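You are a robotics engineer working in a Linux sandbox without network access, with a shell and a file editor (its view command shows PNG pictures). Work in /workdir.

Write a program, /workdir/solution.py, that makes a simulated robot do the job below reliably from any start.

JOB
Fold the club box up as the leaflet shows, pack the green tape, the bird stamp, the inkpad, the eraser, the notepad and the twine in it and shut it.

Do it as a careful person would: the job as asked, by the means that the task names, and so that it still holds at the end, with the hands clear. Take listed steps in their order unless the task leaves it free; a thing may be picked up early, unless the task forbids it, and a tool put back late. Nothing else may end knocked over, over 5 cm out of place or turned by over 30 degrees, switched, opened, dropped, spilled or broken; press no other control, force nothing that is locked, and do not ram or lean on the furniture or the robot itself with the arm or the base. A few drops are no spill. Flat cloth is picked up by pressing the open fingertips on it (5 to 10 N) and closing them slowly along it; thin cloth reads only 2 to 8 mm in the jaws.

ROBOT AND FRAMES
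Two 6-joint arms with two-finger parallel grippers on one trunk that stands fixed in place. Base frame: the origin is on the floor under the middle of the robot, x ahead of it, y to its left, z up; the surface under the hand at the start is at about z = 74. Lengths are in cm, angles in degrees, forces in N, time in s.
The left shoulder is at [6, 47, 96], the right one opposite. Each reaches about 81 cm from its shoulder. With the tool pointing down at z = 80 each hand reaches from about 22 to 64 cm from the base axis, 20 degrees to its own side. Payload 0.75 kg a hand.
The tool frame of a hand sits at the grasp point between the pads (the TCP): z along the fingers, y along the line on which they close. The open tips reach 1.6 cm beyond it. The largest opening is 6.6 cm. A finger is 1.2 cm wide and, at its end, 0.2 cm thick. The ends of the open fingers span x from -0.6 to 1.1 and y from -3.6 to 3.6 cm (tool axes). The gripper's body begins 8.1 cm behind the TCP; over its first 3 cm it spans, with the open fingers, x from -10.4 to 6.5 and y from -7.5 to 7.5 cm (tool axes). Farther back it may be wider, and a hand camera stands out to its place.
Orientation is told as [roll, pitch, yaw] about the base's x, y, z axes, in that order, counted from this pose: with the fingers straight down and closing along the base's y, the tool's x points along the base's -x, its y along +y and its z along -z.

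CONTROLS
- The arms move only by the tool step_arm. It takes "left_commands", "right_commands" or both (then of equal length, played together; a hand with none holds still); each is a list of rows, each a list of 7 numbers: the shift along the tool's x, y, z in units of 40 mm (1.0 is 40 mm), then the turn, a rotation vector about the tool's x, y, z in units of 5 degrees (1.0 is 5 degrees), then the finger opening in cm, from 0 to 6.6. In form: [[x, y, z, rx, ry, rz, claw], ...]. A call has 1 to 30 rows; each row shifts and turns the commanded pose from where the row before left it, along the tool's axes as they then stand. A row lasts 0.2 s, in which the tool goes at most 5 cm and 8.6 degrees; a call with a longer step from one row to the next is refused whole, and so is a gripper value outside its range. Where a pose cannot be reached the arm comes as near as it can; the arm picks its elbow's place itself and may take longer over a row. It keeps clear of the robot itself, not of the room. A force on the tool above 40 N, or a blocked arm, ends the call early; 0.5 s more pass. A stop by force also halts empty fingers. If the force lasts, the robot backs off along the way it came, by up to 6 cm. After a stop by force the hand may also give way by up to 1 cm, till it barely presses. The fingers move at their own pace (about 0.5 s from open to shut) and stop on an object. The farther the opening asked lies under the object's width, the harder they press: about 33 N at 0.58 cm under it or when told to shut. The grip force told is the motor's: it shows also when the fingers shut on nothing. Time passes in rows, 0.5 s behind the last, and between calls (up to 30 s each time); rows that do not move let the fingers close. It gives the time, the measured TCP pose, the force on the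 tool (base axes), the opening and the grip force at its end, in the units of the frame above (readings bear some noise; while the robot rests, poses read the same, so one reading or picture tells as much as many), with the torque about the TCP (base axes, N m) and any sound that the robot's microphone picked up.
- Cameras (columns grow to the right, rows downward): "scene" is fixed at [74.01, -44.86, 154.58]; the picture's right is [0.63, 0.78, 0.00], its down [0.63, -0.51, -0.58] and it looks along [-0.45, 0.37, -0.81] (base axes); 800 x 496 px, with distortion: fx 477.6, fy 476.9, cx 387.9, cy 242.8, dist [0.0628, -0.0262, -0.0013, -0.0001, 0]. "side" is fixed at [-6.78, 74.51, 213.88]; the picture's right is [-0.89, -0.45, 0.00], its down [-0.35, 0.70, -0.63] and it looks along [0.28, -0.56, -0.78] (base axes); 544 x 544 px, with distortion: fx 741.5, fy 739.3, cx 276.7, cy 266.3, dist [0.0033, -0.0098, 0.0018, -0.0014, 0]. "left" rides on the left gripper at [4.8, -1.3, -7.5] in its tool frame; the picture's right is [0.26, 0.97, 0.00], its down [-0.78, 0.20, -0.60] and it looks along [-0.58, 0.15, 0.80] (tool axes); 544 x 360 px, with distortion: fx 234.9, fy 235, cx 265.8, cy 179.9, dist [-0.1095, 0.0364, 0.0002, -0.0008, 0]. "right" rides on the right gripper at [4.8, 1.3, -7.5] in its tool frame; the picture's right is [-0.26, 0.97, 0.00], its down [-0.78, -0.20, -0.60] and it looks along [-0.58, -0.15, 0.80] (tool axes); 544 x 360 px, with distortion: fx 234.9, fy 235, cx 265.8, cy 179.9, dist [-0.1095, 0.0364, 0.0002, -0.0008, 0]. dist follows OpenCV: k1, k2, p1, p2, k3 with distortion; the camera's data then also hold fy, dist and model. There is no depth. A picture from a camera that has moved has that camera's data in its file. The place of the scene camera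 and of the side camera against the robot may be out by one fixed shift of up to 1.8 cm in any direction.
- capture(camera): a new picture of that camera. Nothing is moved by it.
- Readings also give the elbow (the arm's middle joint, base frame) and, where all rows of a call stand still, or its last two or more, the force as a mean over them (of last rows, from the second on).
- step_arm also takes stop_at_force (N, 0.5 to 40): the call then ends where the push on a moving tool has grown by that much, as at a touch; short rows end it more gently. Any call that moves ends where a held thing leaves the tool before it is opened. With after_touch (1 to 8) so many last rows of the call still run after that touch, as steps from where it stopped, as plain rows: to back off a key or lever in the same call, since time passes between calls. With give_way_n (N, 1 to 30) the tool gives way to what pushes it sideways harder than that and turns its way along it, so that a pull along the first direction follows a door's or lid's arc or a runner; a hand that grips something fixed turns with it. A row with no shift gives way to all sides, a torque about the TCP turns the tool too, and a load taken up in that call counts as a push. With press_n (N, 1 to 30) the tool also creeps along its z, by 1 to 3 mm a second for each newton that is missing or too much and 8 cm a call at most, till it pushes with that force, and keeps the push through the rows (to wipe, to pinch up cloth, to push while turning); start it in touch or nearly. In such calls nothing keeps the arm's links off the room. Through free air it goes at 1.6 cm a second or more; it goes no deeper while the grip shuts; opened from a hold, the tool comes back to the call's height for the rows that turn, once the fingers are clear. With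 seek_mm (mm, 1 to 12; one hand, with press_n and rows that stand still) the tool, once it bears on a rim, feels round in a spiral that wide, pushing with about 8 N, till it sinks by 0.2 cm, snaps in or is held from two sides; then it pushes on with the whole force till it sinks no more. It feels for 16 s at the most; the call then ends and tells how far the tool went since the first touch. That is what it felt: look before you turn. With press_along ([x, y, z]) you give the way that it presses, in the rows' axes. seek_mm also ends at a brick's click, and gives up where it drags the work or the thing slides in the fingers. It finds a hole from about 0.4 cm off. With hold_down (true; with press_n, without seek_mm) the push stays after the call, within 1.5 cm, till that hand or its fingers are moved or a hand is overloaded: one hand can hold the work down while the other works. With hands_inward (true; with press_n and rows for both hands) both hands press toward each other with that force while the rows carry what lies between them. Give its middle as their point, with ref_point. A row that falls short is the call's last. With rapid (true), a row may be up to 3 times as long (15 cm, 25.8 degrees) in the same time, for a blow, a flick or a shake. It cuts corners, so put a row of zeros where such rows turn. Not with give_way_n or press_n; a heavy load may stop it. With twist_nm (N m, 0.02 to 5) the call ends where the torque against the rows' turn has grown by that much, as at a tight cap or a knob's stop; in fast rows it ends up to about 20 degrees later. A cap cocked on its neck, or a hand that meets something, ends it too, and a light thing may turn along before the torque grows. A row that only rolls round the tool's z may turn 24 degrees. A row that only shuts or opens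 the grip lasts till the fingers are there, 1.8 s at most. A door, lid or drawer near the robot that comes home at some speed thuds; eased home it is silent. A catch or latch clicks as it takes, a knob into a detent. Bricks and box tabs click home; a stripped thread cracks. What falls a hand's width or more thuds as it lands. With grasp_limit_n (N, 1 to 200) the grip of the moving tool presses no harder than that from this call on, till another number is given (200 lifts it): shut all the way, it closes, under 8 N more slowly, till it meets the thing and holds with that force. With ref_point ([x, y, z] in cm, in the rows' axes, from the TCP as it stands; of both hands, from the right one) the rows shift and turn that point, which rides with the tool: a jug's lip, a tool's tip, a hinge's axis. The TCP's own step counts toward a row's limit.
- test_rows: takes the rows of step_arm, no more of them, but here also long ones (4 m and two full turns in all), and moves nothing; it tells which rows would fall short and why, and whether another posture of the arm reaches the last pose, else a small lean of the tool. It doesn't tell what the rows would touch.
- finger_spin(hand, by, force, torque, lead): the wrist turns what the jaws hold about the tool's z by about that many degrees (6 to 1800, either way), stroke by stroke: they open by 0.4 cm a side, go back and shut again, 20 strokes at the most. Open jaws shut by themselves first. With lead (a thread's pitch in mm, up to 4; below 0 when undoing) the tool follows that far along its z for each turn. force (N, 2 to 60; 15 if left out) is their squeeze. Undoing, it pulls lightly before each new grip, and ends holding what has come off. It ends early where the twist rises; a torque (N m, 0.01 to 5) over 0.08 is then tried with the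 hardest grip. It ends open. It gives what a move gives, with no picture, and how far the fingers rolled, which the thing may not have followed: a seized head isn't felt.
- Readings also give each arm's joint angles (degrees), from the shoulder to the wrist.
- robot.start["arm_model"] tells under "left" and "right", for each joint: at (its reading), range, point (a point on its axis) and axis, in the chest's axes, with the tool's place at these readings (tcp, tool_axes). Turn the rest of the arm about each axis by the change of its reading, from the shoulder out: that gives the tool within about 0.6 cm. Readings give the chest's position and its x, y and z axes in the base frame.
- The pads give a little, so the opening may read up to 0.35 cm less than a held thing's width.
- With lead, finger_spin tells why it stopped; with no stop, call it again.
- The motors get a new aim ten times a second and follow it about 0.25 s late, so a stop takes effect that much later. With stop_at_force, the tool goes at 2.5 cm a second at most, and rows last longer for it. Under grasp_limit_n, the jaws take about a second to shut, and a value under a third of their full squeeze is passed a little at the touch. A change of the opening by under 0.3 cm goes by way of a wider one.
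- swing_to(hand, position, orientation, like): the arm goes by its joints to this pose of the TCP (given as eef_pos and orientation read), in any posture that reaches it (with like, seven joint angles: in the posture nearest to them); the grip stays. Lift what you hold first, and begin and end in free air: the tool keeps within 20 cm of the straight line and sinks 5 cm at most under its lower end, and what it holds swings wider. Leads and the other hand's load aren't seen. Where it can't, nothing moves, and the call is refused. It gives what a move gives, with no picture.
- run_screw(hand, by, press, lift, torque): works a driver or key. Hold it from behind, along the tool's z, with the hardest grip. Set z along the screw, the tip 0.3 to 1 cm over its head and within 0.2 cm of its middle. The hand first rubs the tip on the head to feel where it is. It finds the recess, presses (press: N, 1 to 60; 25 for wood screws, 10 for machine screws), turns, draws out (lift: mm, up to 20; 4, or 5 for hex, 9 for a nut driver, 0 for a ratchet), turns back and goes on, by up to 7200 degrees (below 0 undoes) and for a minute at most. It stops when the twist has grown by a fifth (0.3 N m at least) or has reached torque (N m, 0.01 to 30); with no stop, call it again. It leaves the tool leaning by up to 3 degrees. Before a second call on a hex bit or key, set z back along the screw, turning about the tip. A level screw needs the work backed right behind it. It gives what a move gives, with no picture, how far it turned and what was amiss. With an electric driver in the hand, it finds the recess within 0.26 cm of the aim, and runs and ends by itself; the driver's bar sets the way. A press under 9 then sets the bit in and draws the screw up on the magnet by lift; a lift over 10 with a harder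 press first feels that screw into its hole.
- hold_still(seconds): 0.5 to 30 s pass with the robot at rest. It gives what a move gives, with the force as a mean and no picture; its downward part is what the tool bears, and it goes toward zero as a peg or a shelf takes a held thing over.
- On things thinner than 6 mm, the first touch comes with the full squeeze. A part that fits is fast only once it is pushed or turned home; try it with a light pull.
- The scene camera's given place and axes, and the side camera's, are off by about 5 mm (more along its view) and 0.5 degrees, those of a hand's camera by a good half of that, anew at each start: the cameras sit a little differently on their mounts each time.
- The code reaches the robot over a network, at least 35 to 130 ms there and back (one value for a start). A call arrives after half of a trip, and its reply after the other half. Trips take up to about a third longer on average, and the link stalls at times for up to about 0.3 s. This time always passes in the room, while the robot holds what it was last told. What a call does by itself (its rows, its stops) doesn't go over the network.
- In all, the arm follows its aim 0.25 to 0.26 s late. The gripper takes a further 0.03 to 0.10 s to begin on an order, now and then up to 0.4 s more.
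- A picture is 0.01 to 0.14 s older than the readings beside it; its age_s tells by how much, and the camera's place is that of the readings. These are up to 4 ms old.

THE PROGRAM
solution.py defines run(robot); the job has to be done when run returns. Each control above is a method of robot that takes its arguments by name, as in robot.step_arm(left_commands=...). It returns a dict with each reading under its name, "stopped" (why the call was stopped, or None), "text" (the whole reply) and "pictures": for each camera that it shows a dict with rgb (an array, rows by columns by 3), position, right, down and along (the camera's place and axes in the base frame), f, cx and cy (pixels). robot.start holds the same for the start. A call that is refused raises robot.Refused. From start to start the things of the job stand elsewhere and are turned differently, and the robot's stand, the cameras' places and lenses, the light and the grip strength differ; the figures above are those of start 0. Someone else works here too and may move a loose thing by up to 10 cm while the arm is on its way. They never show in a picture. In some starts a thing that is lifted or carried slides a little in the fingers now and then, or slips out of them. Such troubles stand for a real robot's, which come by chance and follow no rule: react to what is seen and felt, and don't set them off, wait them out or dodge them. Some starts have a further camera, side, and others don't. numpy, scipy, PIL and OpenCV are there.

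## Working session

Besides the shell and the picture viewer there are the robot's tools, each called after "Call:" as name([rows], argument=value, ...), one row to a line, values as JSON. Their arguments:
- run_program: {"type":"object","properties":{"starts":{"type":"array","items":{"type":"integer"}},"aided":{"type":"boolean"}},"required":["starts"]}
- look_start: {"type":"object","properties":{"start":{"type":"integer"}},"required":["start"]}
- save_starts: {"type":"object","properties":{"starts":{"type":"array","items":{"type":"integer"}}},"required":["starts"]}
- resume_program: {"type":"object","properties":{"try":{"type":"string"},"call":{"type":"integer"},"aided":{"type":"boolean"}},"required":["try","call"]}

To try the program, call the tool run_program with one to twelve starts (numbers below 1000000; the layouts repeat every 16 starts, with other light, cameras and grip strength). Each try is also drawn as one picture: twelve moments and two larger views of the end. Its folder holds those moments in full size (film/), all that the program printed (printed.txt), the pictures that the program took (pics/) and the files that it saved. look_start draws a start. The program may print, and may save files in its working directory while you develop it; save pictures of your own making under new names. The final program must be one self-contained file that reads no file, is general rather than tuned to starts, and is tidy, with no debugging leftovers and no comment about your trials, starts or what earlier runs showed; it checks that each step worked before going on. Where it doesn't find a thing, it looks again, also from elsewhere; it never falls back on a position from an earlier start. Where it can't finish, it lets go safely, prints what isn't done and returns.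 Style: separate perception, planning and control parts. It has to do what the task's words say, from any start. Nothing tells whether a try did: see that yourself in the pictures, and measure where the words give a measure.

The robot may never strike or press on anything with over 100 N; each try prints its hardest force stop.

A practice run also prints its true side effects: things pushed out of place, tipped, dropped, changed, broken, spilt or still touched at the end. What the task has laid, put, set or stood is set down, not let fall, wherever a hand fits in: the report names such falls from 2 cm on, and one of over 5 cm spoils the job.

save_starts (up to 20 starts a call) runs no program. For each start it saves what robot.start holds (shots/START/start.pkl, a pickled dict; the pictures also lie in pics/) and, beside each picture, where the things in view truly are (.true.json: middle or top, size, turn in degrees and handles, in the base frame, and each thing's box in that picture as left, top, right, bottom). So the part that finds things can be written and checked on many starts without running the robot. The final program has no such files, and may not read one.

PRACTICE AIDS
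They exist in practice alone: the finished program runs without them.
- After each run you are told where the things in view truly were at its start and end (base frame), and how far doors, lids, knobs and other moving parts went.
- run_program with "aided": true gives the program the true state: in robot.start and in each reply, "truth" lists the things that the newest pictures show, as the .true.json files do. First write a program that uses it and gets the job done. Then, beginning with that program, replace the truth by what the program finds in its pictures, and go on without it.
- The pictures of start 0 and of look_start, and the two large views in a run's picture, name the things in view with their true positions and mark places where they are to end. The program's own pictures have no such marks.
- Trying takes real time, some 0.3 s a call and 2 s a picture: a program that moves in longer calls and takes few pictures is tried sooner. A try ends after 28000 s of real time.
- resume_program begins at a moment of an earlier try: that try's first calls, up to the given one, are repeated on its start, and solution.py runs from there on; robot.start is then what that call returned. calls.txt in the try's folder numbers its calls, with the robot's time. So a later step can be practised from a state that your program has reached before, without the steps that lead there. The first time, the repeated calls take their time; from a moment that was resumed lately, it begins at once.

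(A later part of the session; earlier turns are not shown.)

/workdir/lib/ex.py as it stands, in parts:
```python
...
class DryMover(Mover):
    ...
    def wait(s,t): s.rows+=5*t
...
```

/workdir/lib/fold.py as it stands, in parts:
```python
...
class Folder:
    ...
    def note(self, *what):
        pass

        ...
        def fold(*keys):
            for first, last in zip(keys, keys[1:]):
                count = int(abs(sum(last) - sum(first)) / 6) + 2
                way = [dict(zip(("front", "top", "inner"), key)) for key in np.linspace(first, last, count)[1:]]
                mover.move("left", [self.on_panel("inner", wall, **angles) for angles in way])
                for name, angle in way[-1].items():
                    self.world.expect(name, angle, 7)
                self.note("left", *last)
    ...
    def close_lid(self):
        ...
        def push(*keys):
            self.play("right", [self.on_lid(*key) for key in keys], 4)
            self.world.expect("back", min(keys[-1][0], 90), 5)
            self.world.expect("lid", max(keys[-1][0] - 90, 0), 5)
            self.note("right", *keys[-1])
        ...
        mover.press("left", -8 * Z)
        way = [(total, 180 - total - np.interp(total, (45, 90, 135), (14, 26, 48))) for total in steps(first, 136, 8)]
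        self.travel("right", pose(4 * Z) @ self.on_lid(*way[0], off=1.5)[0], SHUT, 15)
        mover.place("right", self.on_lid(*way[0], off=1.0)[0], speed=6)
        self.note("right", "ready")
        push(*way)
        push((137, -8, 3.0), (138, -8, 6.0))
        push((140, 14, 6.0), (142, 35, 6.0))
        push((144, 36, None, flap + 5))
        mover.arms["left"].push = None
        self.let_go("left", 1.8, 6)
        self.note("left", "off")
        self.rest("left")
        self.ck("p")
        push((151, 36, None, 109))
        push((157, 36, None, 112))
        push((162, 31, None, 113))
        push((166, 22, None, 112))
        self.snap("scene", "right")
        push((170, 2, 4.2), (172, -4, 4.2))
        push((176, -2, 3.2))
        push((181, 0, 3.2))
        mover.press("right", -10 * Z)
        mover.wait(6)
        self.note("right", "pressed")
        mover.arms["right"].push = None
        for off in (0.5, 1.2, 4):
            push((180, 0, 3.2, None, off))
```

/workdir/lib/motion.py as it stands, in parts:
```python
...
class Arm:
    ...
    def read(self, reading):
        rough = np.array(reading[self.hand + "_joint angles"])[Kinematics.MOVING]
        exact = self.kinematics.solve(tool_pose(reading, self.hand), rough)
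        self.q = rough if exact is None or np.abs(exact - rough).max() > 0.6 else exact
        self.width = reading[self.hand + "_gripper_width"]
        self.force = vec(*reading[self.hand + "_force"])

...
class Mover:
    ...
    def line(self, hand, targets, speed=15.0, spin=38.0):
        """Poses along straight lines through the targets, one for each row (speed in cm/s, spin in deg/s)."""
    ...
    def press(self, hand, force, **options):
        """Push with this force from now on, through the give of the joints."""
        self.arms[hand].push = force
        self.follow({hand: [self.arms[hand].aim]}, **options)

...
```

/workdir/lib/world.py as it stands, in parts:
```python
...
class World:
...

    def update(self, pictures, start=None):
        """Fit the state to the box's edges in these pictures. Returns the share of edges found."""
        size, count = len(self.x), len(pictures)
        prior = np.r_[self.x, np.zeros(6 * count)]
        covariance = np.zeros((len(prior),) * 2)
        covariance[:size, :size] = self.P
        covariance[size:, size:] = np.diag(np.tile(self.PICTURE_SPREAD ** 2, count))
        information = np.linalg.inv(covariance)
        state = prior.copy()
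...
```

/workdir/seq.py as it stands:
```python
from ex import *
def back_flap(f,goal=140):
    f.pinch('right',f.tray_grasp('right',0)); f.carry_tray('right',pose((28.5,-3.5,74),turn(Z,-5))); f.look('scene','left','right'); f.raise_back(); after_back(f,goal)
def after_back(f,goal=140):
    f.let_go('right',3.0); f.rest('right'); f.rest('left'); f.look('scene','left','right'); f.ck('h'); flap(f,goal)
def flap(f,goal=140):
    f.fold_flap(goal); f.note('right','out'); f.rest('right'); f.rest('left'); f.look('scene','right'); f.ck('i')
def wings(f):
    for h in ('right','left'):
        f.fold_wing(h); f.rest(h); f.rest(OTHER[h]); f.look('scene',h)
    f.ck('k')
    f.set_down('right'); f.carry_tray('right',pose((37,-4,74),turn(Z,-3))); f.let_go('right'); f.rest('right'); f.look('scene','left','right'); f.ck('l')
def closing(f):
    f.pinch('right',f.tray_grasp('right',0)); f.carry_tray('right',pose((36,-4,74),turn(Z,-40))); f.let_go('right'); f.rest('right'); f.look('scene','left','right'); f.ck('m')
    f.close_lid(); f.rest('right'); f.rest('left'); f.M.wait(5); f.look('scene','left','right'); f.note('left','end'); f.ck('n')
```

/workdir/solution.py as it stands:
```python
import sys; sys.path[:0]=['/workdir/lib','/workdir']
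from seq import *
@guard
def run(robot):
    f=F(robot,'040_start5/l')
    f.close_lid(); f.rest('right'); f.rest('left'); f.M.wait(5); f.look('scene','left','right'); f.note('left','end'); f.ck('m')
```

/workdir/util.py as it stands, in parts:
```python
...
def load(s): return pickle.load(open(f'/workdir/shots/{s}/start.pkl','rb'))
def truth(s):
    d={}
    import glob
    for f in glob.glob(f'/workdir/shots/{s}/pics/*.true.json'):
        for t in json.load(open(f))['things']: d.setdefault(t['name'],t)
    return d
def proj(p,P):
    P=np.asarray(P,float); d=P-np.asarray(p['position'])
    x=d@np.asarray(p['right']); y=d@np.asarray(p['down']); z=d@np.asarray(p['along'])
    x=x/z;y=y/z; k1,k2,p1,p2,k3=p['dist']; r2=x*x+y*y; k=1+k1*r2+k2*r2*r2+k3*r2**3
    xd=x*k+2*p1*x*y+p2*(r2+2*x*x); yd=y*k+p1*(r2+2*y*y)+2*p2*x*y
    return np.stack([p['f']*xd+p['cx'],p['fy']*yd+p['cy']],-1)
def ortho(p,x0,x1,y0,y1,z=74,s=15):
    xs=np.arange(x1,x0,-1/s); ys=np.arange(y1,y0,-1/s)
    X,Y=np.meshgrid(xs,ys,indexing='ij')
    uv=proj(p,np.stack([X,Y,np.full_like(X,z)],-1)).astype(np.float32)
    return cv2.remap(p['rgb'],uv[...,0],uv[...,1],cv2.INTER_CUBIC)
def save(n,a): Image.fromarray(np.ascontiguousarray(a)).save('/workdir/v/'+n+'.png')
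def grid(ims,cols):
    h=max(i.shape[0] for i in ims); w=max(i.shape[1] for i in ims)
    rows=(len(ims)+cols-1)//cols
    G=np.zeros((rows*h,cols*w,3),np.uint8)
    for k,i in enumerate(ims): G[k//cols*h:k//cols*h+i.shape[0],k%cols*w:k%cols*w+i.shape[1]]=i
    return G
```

```bash
cd /workdir && cat runs/046_start5/log.txt
```

```text
453 pinched l [-5.21  7.21  3.69] F [ 3 -3  0] w 0.85 33.0 | [36.7, -4.2, 74.2] -3.0  side+=89 top=81 inner=99 front=90 back ear+=85 back=43 wing+=89 side-=89
461 ready r [18.   -6.45  3.67] F [ 1 -1 -5] w 0.0 22.9 | [36.7, -4.1, 74.1] -2.0  wing-=88 flap=98
463 136.0 -4.0 r [ 2.02 -1.42  9.81] F [-3 -9  5] w 0.0 22.9 | [36.8, -4.1, 74.2] -2.0 1 lid=39
464 138 -8 6.0 r [-0.13 -1.27 11.66] F [14  6 -2] w 6.08 1.1 | [36.3, -4.3, 74.3] -4.0 2 
465 142 35 6.0 r [-1.88 -1.22  9.43] F [ 6  5 -3] w 6.05 1.0 | [36.3, -4.4, 74.3] -4.0 1 lid=44
466 144 36 None 107.41 r [-1.5  -1.17  8.92] F [-4 -6  4] w 3.8 1.2 | [36.3, -4.3, 74.1] -4.0  flap=113 lid=51
468 off l [-5.14 10.98  8.44] F [ 4 -4 -3] w 1.75 0.0 | [36.4, -4.3, 74.1] -6.0  lid=53
CK p 469
470 151 36 None 109 r [-1.86 -1.17  7.94] F [-3 -5  4] w 3.8 0.4 | [36.3, -4.3, 74.1] -7.0  flap=118 lid=58 back=90
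471 157 36 None 112 r [-2.06 -1.11  7.16] F [0 0 5] w 3.62 0.9 | [36.3, -4.3, 74.1] -7.0  flap=122 lid=64
472 162 31 None 113 r [-2.22 -1.12  6.6 ] F [1 0 6] w 3.6 3.2 | [36.2, -4.3, 74.1] -7.0  flap=125 lid=68
473 166 22 None 112 r [-2.18 -1.08  6.68] F [-5 -7  7] w 3.65 4.6 | [36.2, -4.3, 74.1] -7.0  flap=129
476 172 -4 4.2 r [-2.8  -1.    6.41] F [-5 -6  4] w 4.17 0.1 | [36.1, -4.3, 74.1] -7.0  lid=78 flap=98
477 176 -2 3.2 r [-2.49 -1.05  5.69] F [ 5  6 -1] w 3.2 0.1 | [35.9, -4.3, 74.1] -7.0  lid=83
478 181 0 3.2 r [-2.51 -1.04  4.95] F [ 5  7 -2] w 3.17 0.0 | [36.0, -4.3, 74.1] -7.0  lid=89
480 pressed r [-2.76 -1.41  4.36] F [0 1 9] w 3.2 0.9 | [35.7, -4.6, 74.1] -7.0  lid=94
481 180 0 3.2 None 0.5 r [-2.51 -1.25  5.51] F [ 0  1 -4] w 3.17 0.1 | [35.7, -4.6, 74.1] -7.0  lid=89 back=87
482 180 0 3.2 None 1.2 r [-2.5  -1.17  6.11] F [ 0  0 -5] w 3.17 0.1 | [35.7, -4.6, 74.1] -8.0  lid=86
483 180 0 3.2 None 4 r [-2.48 -1.17  8.86] F [ 1  0 -5] w 3.17 0.0 | [34.8, -4.6, 74.2] -10.0  lid=71 back=84
489 look scene left right 0.2 [35.75 -5.06 -6.68] ([31.2, -7.3], -24.0) wing-:88/88 back ear-:88/88 side-:89/90
489 end l [-6.99 24.93 13.4 ] F [-2  0  0] w 6.58 0.1 | [31.2, -7.3, 74.1] -24.0  back ear-=88
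CK m 489
```

```bash
cd /workdir && python3 - <<'E'
s=open('lib/fold.py').read()
i=s.index('        mover.press("right", -10 * Z)\n        mover.wait(6)\n        self.note("right", "pressed")')
s=s[:i]+'''        self.ck("q")
        for seconds in (6, 30, 90):
            push((181, 0, 3.2))
            mover.press("right", -8 * Z)
            for _ in range(int(np.ceil(seconds / 30))):
                mover.wait(min(seconds, 30))
            self.note("right", "pressed", seconds)
            mover.arms["right"].push = None
            for off in (0.6, 1.6):
                push((180, 0, 3.2, None, off))
            mover.wait(5)
            self.note("right", "later")
        push((180, 0, 3.2, None, 4))
'''
s=s.replace("push((144, 36, None, flap + 5))","push((144, 36, None, 98))")
open('lib/fold.py','w').write(s)
E
sed -i 's#040_start5/l#039_start5/l#' solution.py
```

```text
(no output)
```

Call:
resume_program(try="039_start5", call=447, aided=true)

```text
start 5: the program ran to its end; ended at 963 s after 60 calls; force stops 0; side effects: none; picture: runs/047_start5/film.png
truly, at the start (base frame, cm): club box middle [34.8, -8.9, 74.1], turned -97.0 degrees; green tape middle [51.4, 9.8, 74.9], turned 176.0 degrees; club box inside top [34.9, -8.9, 74.3], turned -97.0 degrees; bird stamp middle [48.2, -32.4, 75.0], turned -174.0 degrees; inkpad middle [33.7, -33.4, 74.9], turned -136.0 degrees; eraser middle [32.4, 21.2, 74.8], turned -60.0 degrees; notepad middle [61.3, 8.1, 74.8], turned -108.0 degrees; twine middle [30.8, -27.5, 75.0], turned -108.0 degrees; club box left side middle [36.1, 2.4, 74.1], turned to 0.0 degrees (shut 90.0, open 0.0); club box left front ear middle [28.0, 3.4, 74.1], turned to -0.0 degrees (shut 90.0, open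 0.0); club box right back ear middle [41.2, -21.2, 74.1], turned to 0.0 degrees (shut 90.0, open 0.0); club box left back ear middle [43.9, 1.5, 74.1], turned to 0.0 degrees (shut 90.0, open 0.0); club box right lid wing middle [49.0, -21.0, 74.1], turned to 0.0 degrees (shut 90.0, open 0.0); club box right side middle [33.4, -20.3, 74.1], turned to 0.0 degrees (shut 90.0, open 0.0); club box front wall middle [26.9, -8.0, 74.1], turned to -0.0 degrees (shut 90.0, open 0.0); club box wall top middle [24.3, -7.7, 74.1], turned to -0.0 degrees (shut 90.0, open 0.0)
truly, at the end (base frame, cm): club box middle [34.0, -4.6, 74.1], turned -94.0 degrees; green tape middle [51.4, 9.8, 74.9], turned 176.0 degrees; club box inside top [34.2, -4.6, 74.3], turned -94.0 degrees; bird stamp middle [48.2, -32.4, 75.0], turned -174.0 degrees; inkpad middle [33.7, -33.4, 74.9], turned -136.0 degrees; eraser middle [32.4, 21.2, 74.8], turned -60.0 degrees; notepad middle [61.3, 8.1, 74.8], turned -108.0 degrees; twine middle [30.8, -27.5, 75.0], turned -108.0 degrees; purple bead middle [34.9, 31.3, 76.1], turned -90.0 degrees; gold spacer middle [39.9, 31.3, 75.7], turned -90.0 degrees; club box left side middle [34.6, 4.5, 76.4], turned to 89.9 degrees (shut 90.0, open 0.0); club box left lid wing middle [35.1, 4.0, 76.7], turned to 89.9 degrees (shut 90.0, open 0.0); end ball middle [34.9, 36.0, 76.0], turned -90.0 degrees; dotted bead middle [44.9, 31.3, 76.2], turned -90.0 degrees; pink bead middle [39.9, 36.0, 76.1], turned -90.0 degrees; club box right side middle [33.5, -13.8, 76.4], turned to 89.9 degrees (shut 90.0, open 0.0)
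truly, parts that move: club box left side turns from 90 (shut) to 0 (open) degrees: 0 at the start, 0 to 91.7 on the way, 89.9 at the end; club box left front ear turns from 90 (shut) to 0 (open) degrees: -0 at the start, -0 to -0 on the way, -0 at the end; club box right back ear turns from 90 (shut) to 0 (open) degrees: 0 at the start, 0 to 86.7 on the way, 86.4 at the end; club box left back ear turns from 90 (shut) to 0 (open) degrees: 0 at the start, 0 to 87.9 on the way, 87.4 at the end; club box right lid wing turns from 90 (shut) to 0 (open) degrees: 0 at the start, 0 to 154.6 on the way, 90.2 at the end; club box right side turns from 90 (shut) to 0 (open) degrees: 0 at the start, 0 to 89.9 on the way, 89.9 at the end; club box front wall turns from 90 (shut) to 0 (open) degrees: -0 at the start, -0 to 90.5 on the way, 89.4 at the end; club box wall top turns from 90 (shut) to 0 (open) degrees: -0 at the start, -0 to 83.4 on the way, 82.7 at the end
```

```bash
cd /workdir && cat runs/047_start5/log.txt
```

```text
455 pinched l [-4.93  7.07  4.12] F [ 0  3 15] w 0.85 33.2 | [34.8, -4.4, 74.2] -2.0  side+=91 top=82 inner=99 front=90 back ear+=87 back=42 wing+=90 side-=89
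462 ready r [18.07 -6.37  4.09] F [-1  1 -3] w 0.0 25.2 | [34.8, -4.3, 74.2] -2.0  wing-=91 flap=74
464 136.0 -4.0 r [ 1.79 -1.08  9.74] F [-5 -8  4] w 0.0 26.1 | [34.8, -4.3, 74.3] -2.0 2 lid=42
465 138 -8 6.0 r [-0.28 -1.06 11.66] F [11  5 -3] w 6.03 0.5 | [34.8, -4.3, 74.3] -2.0 2 lid=44
466 142 35 6.0 r [-1.91 -0.83  9.65] F [6 7 0] w 6.03 0.7 | [34.7, -4.3, 74.2] -2.0 1 flap=76 lid=46
467 144 36 None 98 r [-1.45 -0.73  9.07] F [-3 -4  3] w 4.03 2.2 | [34.7, -4.3, 74.1] -2.0  flap=99 lid=52
469 off l [-5.21 11.28  7.88] F [ 5 -5 -4] w 1.75 0.1 | [34.7, -4.0, 74.1] -4.0  flap=97 lid=50 inner=96 side+=89
CK p 471
472 151 36 None 109 r [-1.69 -0.68  8.16] F [-3 -7  3] w 3.65 2.3 | [34.7, -4.0, 74.1] -3.0  flap=110 lid=58 back=90
473 157 36 None 112 r [-1.95 -0.68  7.25] F [0 0 5] w 3.45 3.0 | [34.6, -4.0, 74.1] -3.0  flap=116 lid=64
474 162 31 None 113 r [-2.08 -0.7   6.86] F [0 0 7] w 3.3 3.6 | [34.6, -4.0, 74.1] -3.0  flap=119 lid=68
475 166 22 None 112 r [-2.18 -0.69  6.69] F [-4 -7  3] w 3.6 3.7 | [34.6, -4.0, 74.1] -3.0  flap=112 lid=70
478 172 -4 4.2 r [-2.54 -0.65  6.63] F [-4 -5  2] w 4.2 0.1 | [34.5, -4.0, 74.1] -3.0  lid=79 flap=96 back=88
479 176 -2 3.2 r [-2.4 -0.7  5.8] F [ 5  8 -2] w 3.25 0.6 | [34.3, -4.0, 74.1] -4.0  lid=87 flap=91 back=87
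480 181 0 3.2 r [-2.38 -0.76  5.11] F [ 5  7 -2] w 3.25 0.1 | [34.3, -4.1, 74.1] -4.0  lid=92 flap=88
CK q 480
481 181 0 3.2 r [-2.38 -0.76  5.12] F [ 6  6 -3] w 3.25 0.1 | [34.3, -4.1, 74.1] -4.0  
483 pressed 6 r [-2.58 -1.15  4.39] F [-2 -2 10] w 3.25 0.2 | [34.3, -4.4, 74.1] -3.0  lid=94 flap=86 back=89
484 180 0 3.2 None 0.6 r [-2.55 -0.78  5.6 ] F [ 0  0 -5] w 3.25 0.1 | [34.2, -4.4, 74.1] -3.0  back=87
485 180 0 3.2 None 1.6 r [-2.36 -0.9   6.62] F [-1  0 -5] w 3.25 0.0 | [34.2, -4.4, 74.1] -3.0  
486 later r [-2.25 -0.78  6.9 ] F [ 0  1 -4] w 3.25 0.0 | [34.2, -4.4, 74.1] -3.0  
487 181 0 3.2 r [-2.28 -0.9   4.91] F [0 0 2] w 3.25 0.1 | [34.2, -4.4, 74.1] -3.0  
489 pressed 30 r [-2.63 -1.11  4.36] F [ 1 -1  8] w 3.27 0.7 | [34.1, -4.6, 74.1] -3.0  flap=84
490 180 0 3.2 None 0.6 r [-2.47 -0.77  5.73] F [-1  1 -5] w 3.25 0.1 | [34.1, -4.6, 74.1] -4.0  
491 180 0 3.2 None 1.6 r [-2.36 -0.82  6.7 ] F [ 0  1 -5] w 3.25 0.0 | [34.1, -4.6, 74.1] -4.0  
492 later r [-2.25 -0.71  6.95] F [ 1  3 -5] w 3.25 0.1 | [34.1, -4.6, 74.1] -4.0  
493 181 0 3.2 r [-2.25 -0.88  4.88] F [2 1 3] w 3.25 0.0 | [34.1, -4.6, 74.1] -4.0  
497 pressed 90 r [-2.56 -1.22  4.36] F [ 1  0 10] w 3.25 0.4 | [34.0, -4.6, 74.1] -4.0  lid=96
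498 180 0 3.2 None 0.6 r [-2.38 -0.83  5.54] F [ 0  1 -4] w 3.25 0.0 | [34.0, -4.6, 74.1] -4.0  
499 180 0 3.2 None 1.6 r [-2.35 -0.93  6.51] F [ 1  0 -5] w 3.25 0.1 | [34.0, -4.6, 74.1] -4.0  
500 later r [-2.24 -0.81  6.77] F [ 1  2 -5] w 3.25 0.0 | [34.0, -4.6, 74.1] -4.0  
501 180 0 3.2 None 4 r [-2.33 -0.92  8.98] F [ 0  1 -4] w 3.25 0.0 | [34.0, -4.6, 74.1] -4.0  
507 look scene left right 0.92 [34.06 -4.68 -3.65] ([34.0, -4.6], -4.0) side+:87/90 wing+:90/90 side-:95/90
507 end l [-3.64 24.52 13.48] F [-4  3  0] w 6.6 0.1 | [34.0, -4.6, 74.1] -4.0  
CK m 507
```

View /workdir/runs/047_start5/film.png

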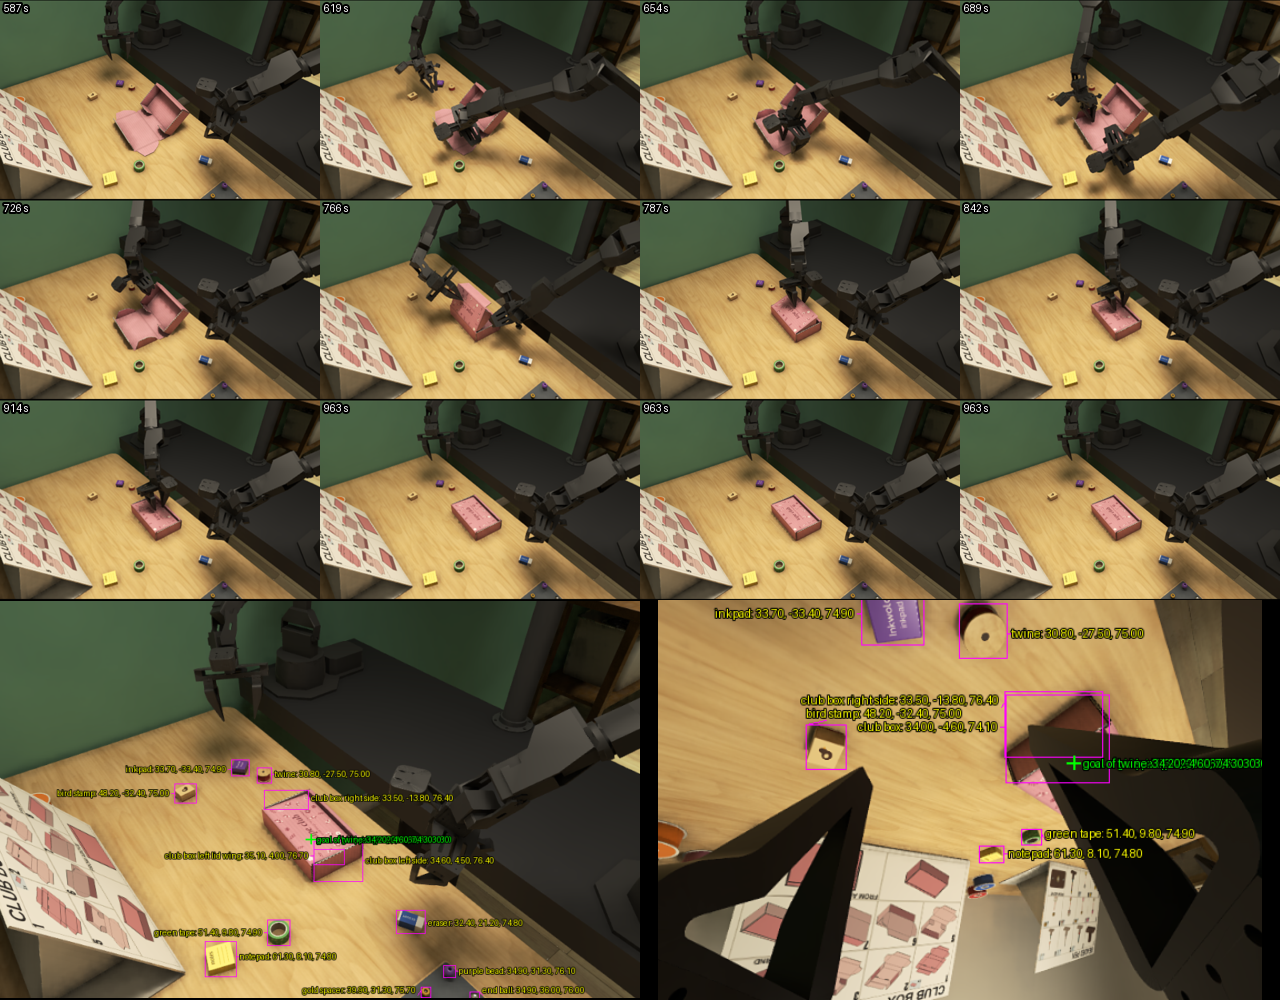

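```bash
cd /workdir && cat > t16.py <<'E'
import sys; sys.path[:0]=['lib']
from util import *
ims=[]
for s in range(16):
    st=load(s); p=st['pictures']['scene']; a=p['rgb'].copy()
    a=cv2.resize(a,None,fx=.62,fy=.62,interpolation=cv2.INTER_AREA); cv2.putText(a,'%d %s'%(s,'S' if 'side' in st['pictures'] else ''),(4,16),0,.6,(0,255,255),2); ims.append(a)
    t=truth(s); b=t['club box']
    print(s,np.round(p['position']).astype(int),'box',b['centre'][:2],round((b['yaw']+90+180)%360-180),' '.join('%s(%.0f,%.0f)'%(n.split()[-1][:4],*t[n]['centre'][:2]) for n in ('green tape','eraser','notepad','bird stamp','inkpad','twine') if n in t))
save('a',grid(ims,4))
E
python3 t16.py
```

```text
0 [ 74 -45 155] box [39.0, -12.1] 6 tape(31,10) eras(44,8) note(51,20) stam(37,-41) inkp(48,-32) twin(48,-44)
1 [ 65  51 142] box [39.4, -15.0] -16 tape(27,18) eras(54,-2) note(39,14) stam(42,-40) inkp(57,-37) twin(50,-43)
2 [ 32  85 166] box [36.7, -8.5] -14 tape(36,25) eras(44,12) note(32,16) stam(63,-23) inkp(41,-43) twin(27,-26)
3 [ 71  40 147] box [44.7, -16.8] -29 tape(42,15) eras(60,7) note(42,6) stam(31,-34) inkp(53,-46) twin(29,-40)
4 [ 25  54 131] box [29.5, -12.4] -9 tape(30,9) eras(41,10) note(23,13) stam(29,-32) inkp(53,-31) twin(38,-41)
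5 [ 75  49 142] box [34.8, -8.9] -7 tape(51,10) eras(32,21) note(61,8) stam(48,-32) inkp(34,-33) twin(31,-28)
6 [-29  41 175] box [33.8, -8.8] -10 tape(32,19) eras(26,12) note(41,10) stam(36,-38) inkp(32,-29) twin(46,-35)
7 [ 72  36 152] box [38.6, -14.7] 4 tape(46,13) eras(48,4) note(36,17) stam(41,-43) inkp(27,-33) twin(44,-35)
8 [ 67  35 155] box [30.3, -8.1] -23 tape(32,15) eras(56,8) note(35,21) stam(51,-31) inkp(42,-32) twin(29,-34)
9 [ 64  53 133] box [29.3, -9.8] -14 tape(38,23) eras(57,-2) note(35,16) stam(36,-34) inkp(30,-40) twin(30,-28)
10 [-47  58 212] box [44.5, -6.2] -140 tape(40,21) eras(25,9) note(34,11) stam(45,-26) inkp(57,-21) twin(56,-29)
11 [ 66  35 152] box [41.8, -12.3] -34 tape(41,10) eras(62,13) note(58,2) stam(47,-36) inkp(37,-28) twin(67,-30)
12 [ 39  55 131] box [40.3, -14.8] 4 tape(52,4) eras(37,6) note(60,5) stam(43,-37) inkp(58,-33) twin(50,-36)
13 [ 68  35 149] box [34.6, -20.7] -8 tape(36,11) eras(54,-4) note(34,2) stam(30,-48) inkp(35,-41) twin(54,-41)
14 [  9  82 150] box [36.7, -11.8] 0 tape(52,8) eras(39,9) note(30,6) stam(28,-39) inkp(28,-32) twin(48,-40)
15 [ 31  62 133] box [39.6, -6.5] 18 tape(31,14) eras(54,16) note(44,13) stam(47,-26) inkp(39,-30) twin(32,-36)
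```

View /workdir/v/a.png

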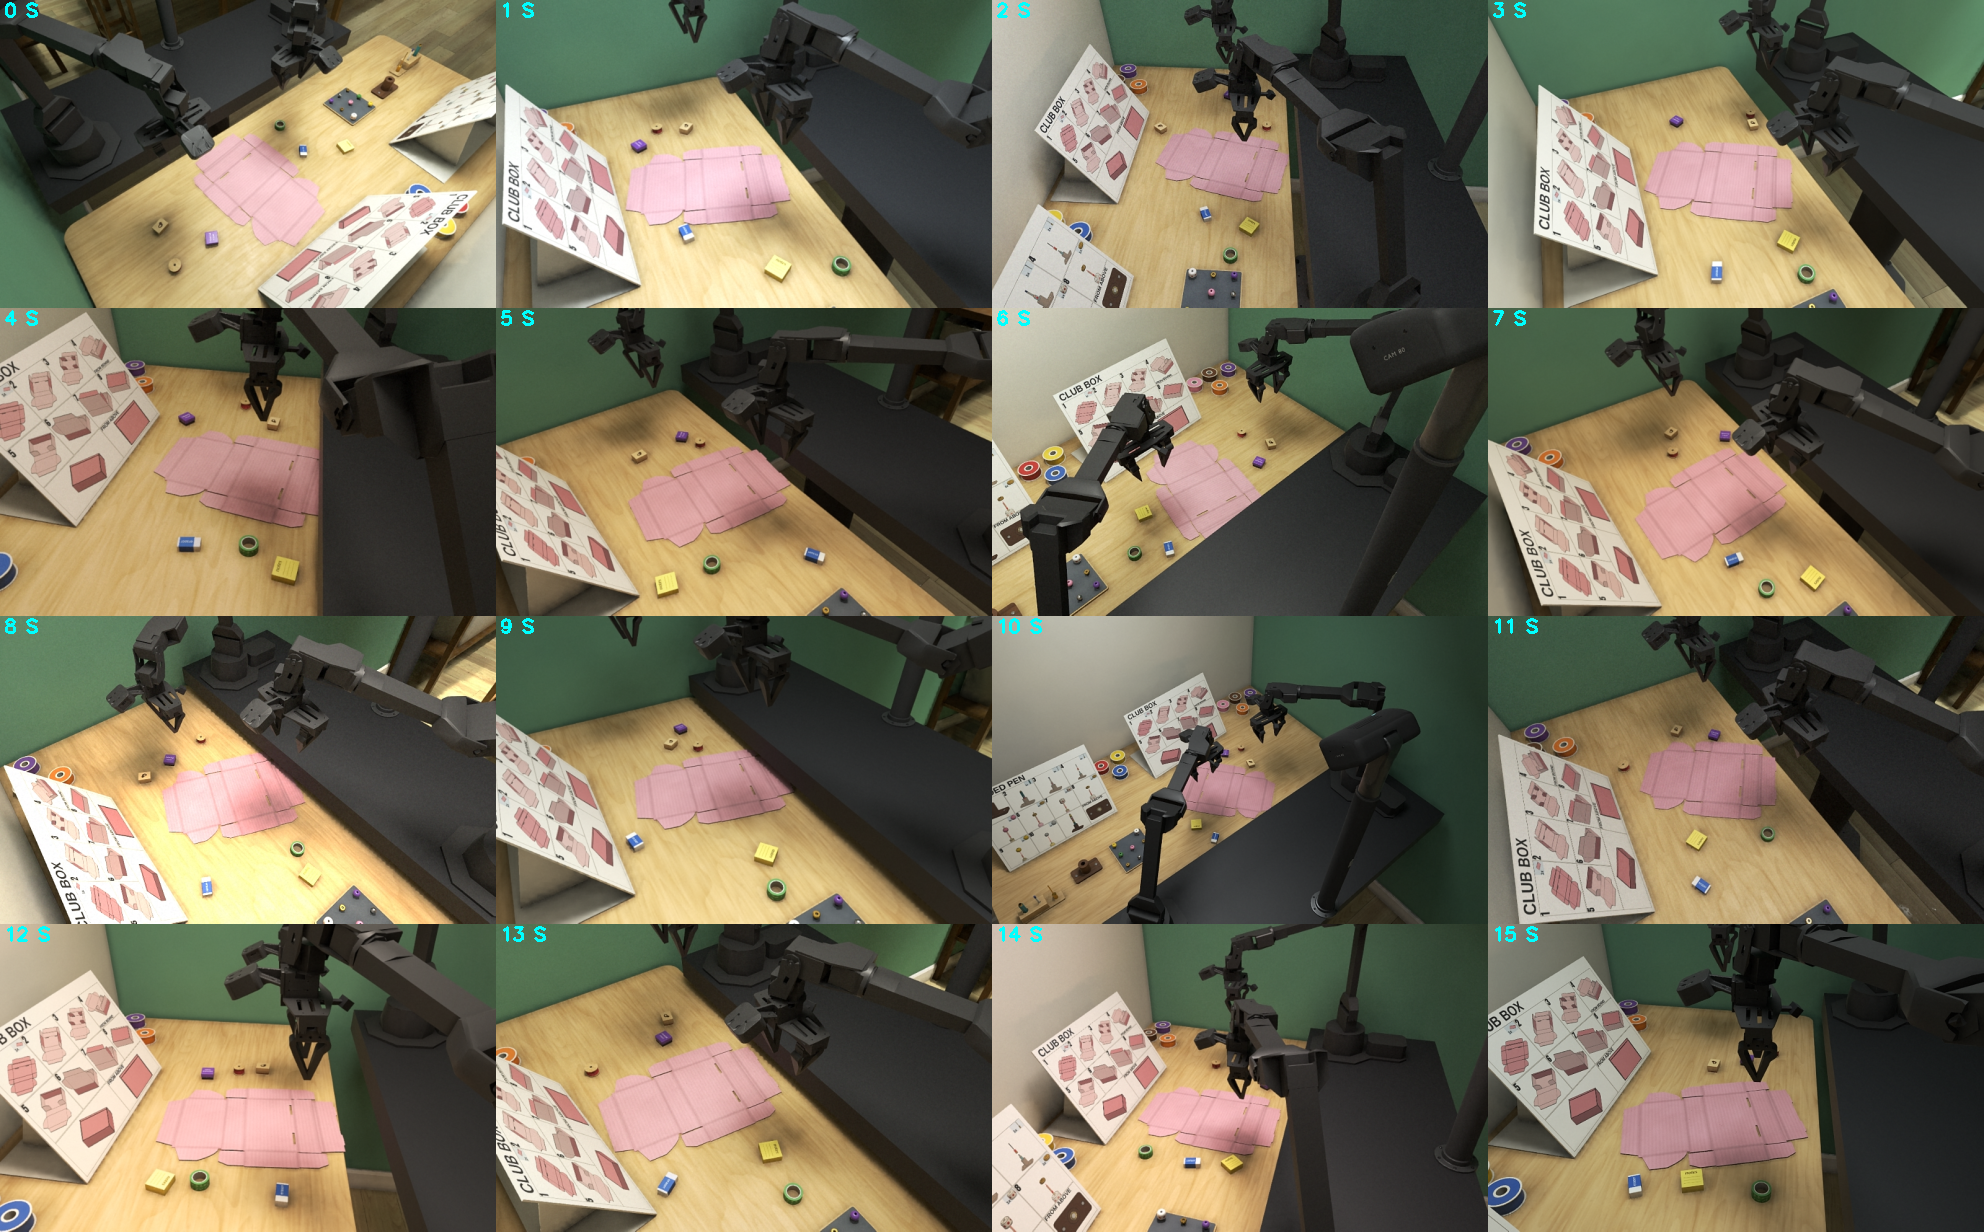

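```bash
cd /workdir && cat > t16.py <<'E'
import sys; sys.path[:0]=['lib']
from util import *
ims=[]
S=4
for s in range(16):
    st=load(s); t=truth(s)
    a=ortho(st['pictures']['side'],10,85,-65,50,s=S); b=ortho(st['pictures']['scene'],10,85,-65,50,s=S)
    use=b if s in (1,3,4,5,7,8,9,11,12,13,15,0) else a
    a=use.copy()
    for x in range(20,81,10): cv2.line(a,(0,(85-x)*S),(6,(85-x)*S),(0,255,255)); cv2.putText(a,str(x),(6,(85-x)*S+4),0,.35,(0,255,255))
    for y in range(-60,50,20): cv2.putText(a,str(y),((50-y)*S-8,75*S-3),0,.35,(0,255,255))
    cv2.rectangle(a,((50-8)*S,(85-60)*S),((50+20)*S,(85-20)*S),(255,0,0))
    cv2.putText(a,str(s),(30,16),0,.6,(0,255,255),2); ims.append(a)
    print(s,[(n,v.get('centre'),v.get('yaw')) for n,v in t.items() if n in('bead board',)], [n for n in t if 'club' not in n and 'bead' not in n][6:] if s==10 else '')
save('a',grid(ims,4))
E
python3 t16.py
```

```text
0 [] 
1 [] 
2 [] 
3 [] 
4 [] 
5 [] 
6 [] 
7 [] 
8 [] 
9 [] 
10 [] []
11 [] 
12 [] 
13 [] 
14 [] 
15 [] 
```

View /workdir/v/a.png

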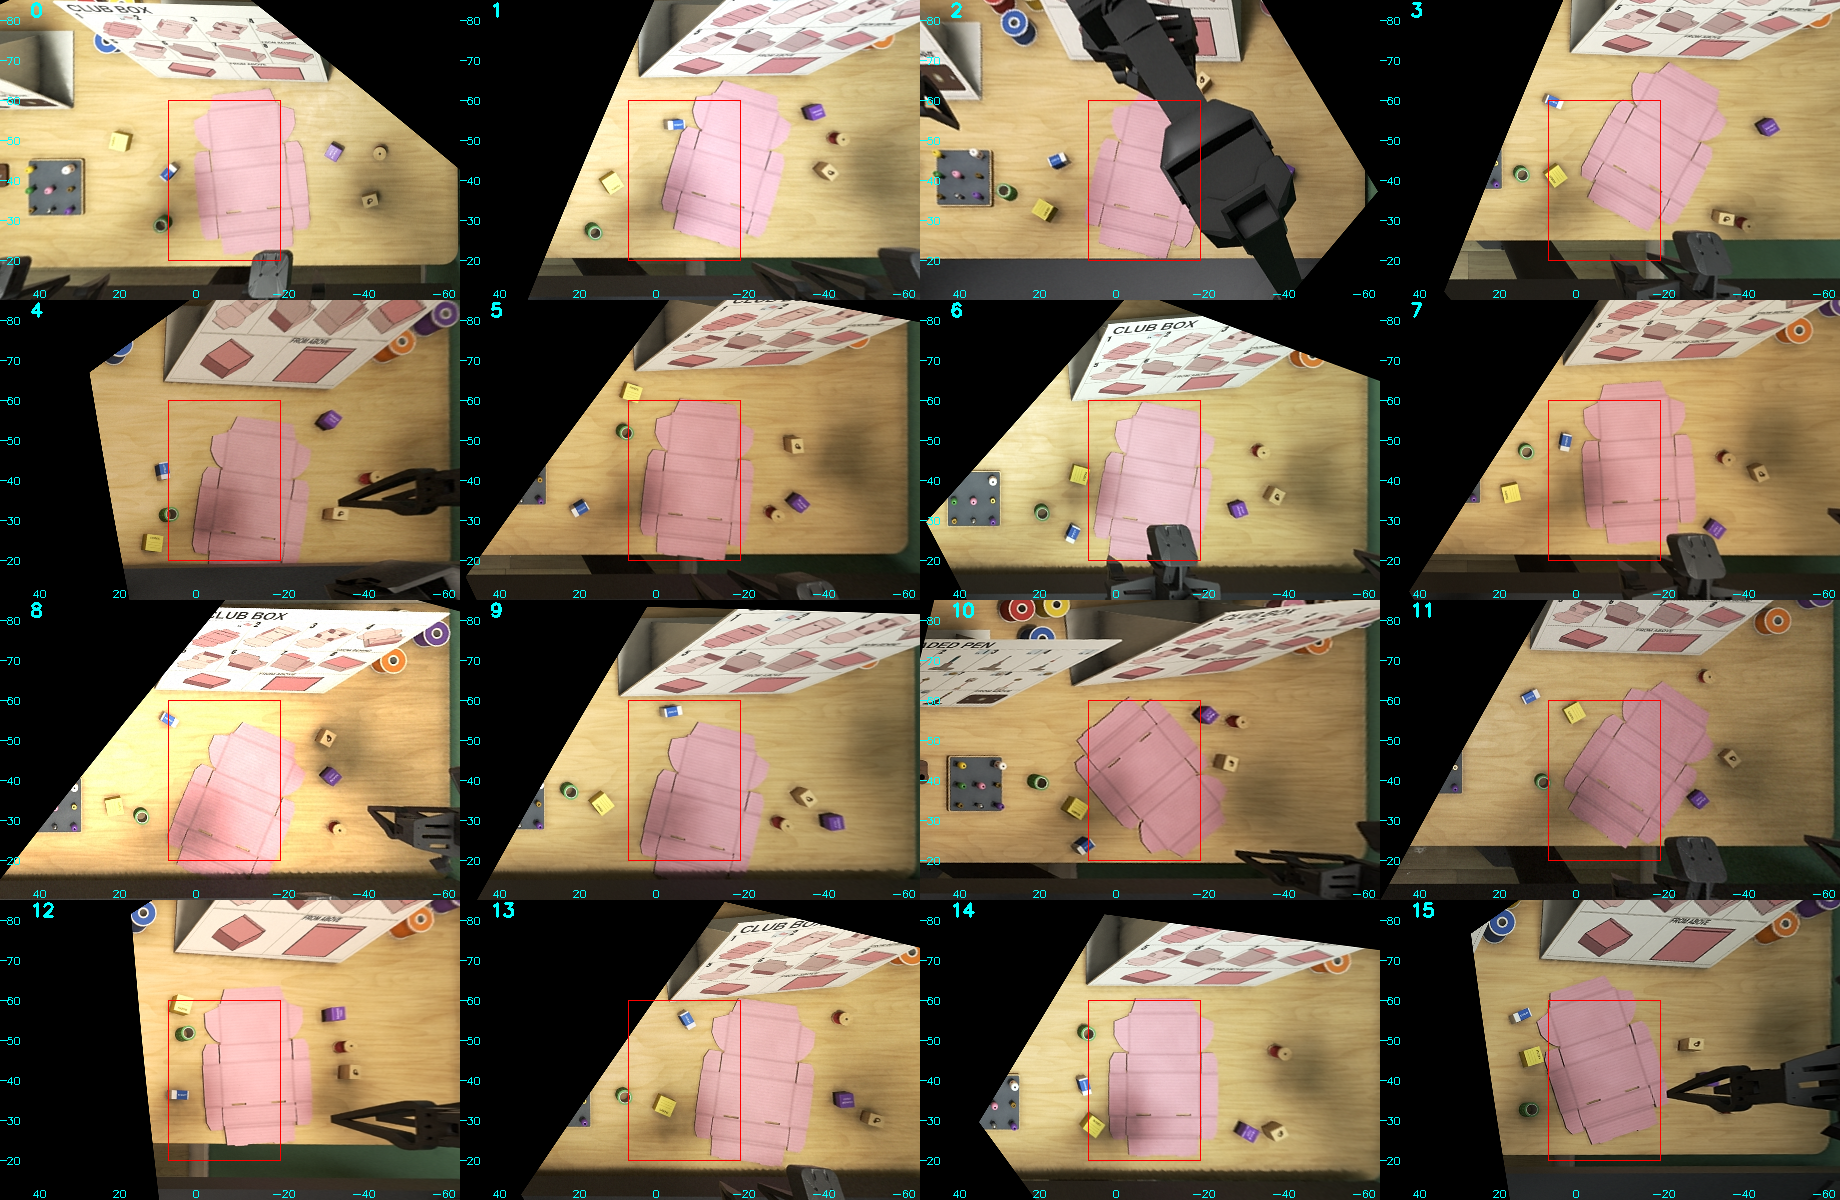

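Call:
save_starts(starts=[16,17,18,19,20,21,22,23,24,25,26,27,28,29,30,31,33,40,42,58])

```text
shots/16: start.pkl, pics/000_scene.true.json, pics/000_right.true.json, pics/000_left.true.json, pics/000_side.true.json
shots/17: start.pkl, pics/000_scene.true.json, pics/000_right.true.json, pics/000_left.true.json, pics/000_side.true.json
shots/18: start.pkl, pics/000_scene.true.json, pics/000_right.true.json, pics/000_left.true.json, pics/000_side.true.json
shots/19: start.pkl, pics/000_scene.true.json, pics/000_right.true.json, pics/000_left.true.json, pics/000_side.true.json
shots/20: start.pkl, pics/000_scene.true.json, pics/000_right.true.json, pics/000_left.true.json, pics/000_side.true.json
shots/21: start.pkl, pics/000_scene.true.json, pics/000_right.true.json, pics/000_left.true.json, pics/000_side.true.json
shots/22: start.pkl, pics/000_scene.true.json, pics/000_right.true.json, pics/000_left.true.json, pics/000_side.true.json
shots/23: start.pkl, pics/000_scene.true.json, pics/000_right.true.json, pics/000_left.true.json, pics/000_side.true.json
shots/24: start.pkl, pics/000_scene.true.json, pics/000_right.true.json, pics/000_left.true.json, pics/000_side.true.json
shots/25: start.pkl, pics/000_scene.true.json, pics/000_right.true.json, pics/000_left.true.json, pics/000_side.true.json
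shots/26: start.pkl, pics/000_scene.true.json, pics/000_right.true.json, pics/000_left.true.json, pics/000_side.true.json
shots/27: start.pkl, pics/000_scene.true.json, pics/000_right.true.json, pics/000_left.true.json, pics/000_side.true.json
shots/28: start.pkl, pics/000_scene.true.json, pics/000_right.true.json, pics/000_left.true.json, pics/000_side.true.json
shots/29: start.pkl, pics/000_scene.true.json, pics/000_right.true.json, pics/000_left.true.json, pics/000_side.true.json
shots/30: start.pkl, pics/000_scene.true.json, pics/000_right.true.json, pics/000_left.true.json, pics/000_side.true.json
shots/31: start.pkl, pics/000_scene.true.json, pics/000_right.true.json, pics/000_left.true.json, pics/000_side.true.json
shots/33: start.pkl, pics/000_scene.true.json, pics/000_right.true.json, pics/000_left.true.json, pics/000_side.true.json
shots/40: start.pkl, pics/000_scene.true.json, pics/000_right.true.json, pics/000_left.true.json, pics/000_side.true.json
shots/42: start.pkl, pics/000_scene.true.json, pics/000_right.true.json, pics/000_left.true.json, pics/000_side.true.json
shots/58: start.pkl, pics/000_scene.true.json, pics/000_right.true.json, pics/000_left.true.json, pics/000_side.true.json
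```

```bash
cd /workdir && cat > t17.py <<'E'
import sys,glob,os; sys.path[:0]=['lib']
from util import *
from vision import *
names=('green tape','eraser','notepad','bird stamp','inkpad','twine')
rows=[]
for s in (0,3,6,8,10,13,17,20,24,26,29,40):
    st=load(s); t=truth(s); row=[]
    for cam in ('scene','hand'):
      for n in names:
        c=cam if cam=='scene' else ('left' if n in names[:3] else 'right')
        p=st['pictures'][c]; im=np.zeros((100,100,3),np.uint8)
        if n in t:
            u=proj(p,t[n]['centre']); r=p['f']*4.5/np.linalg.norm(np.array(p['position'])-t[n]['centre'])
            k=50/r; im=cv2.warpAffine(p['rgb'],np.array([[k,0,50-k*u[0]],[0,k,50-k*u[1]]]),(100,100),flags=cv2.INTER_CUBIC)
        row.append(im)
    rows+=row
save('a',grid(rows,12))
print([(s,list(load(s)['pictures'])) for s in map(int,os.listdir('shots')) if len(load(s)['pictures'])<4])
E
python3 t17.py
```

```text
[]
```

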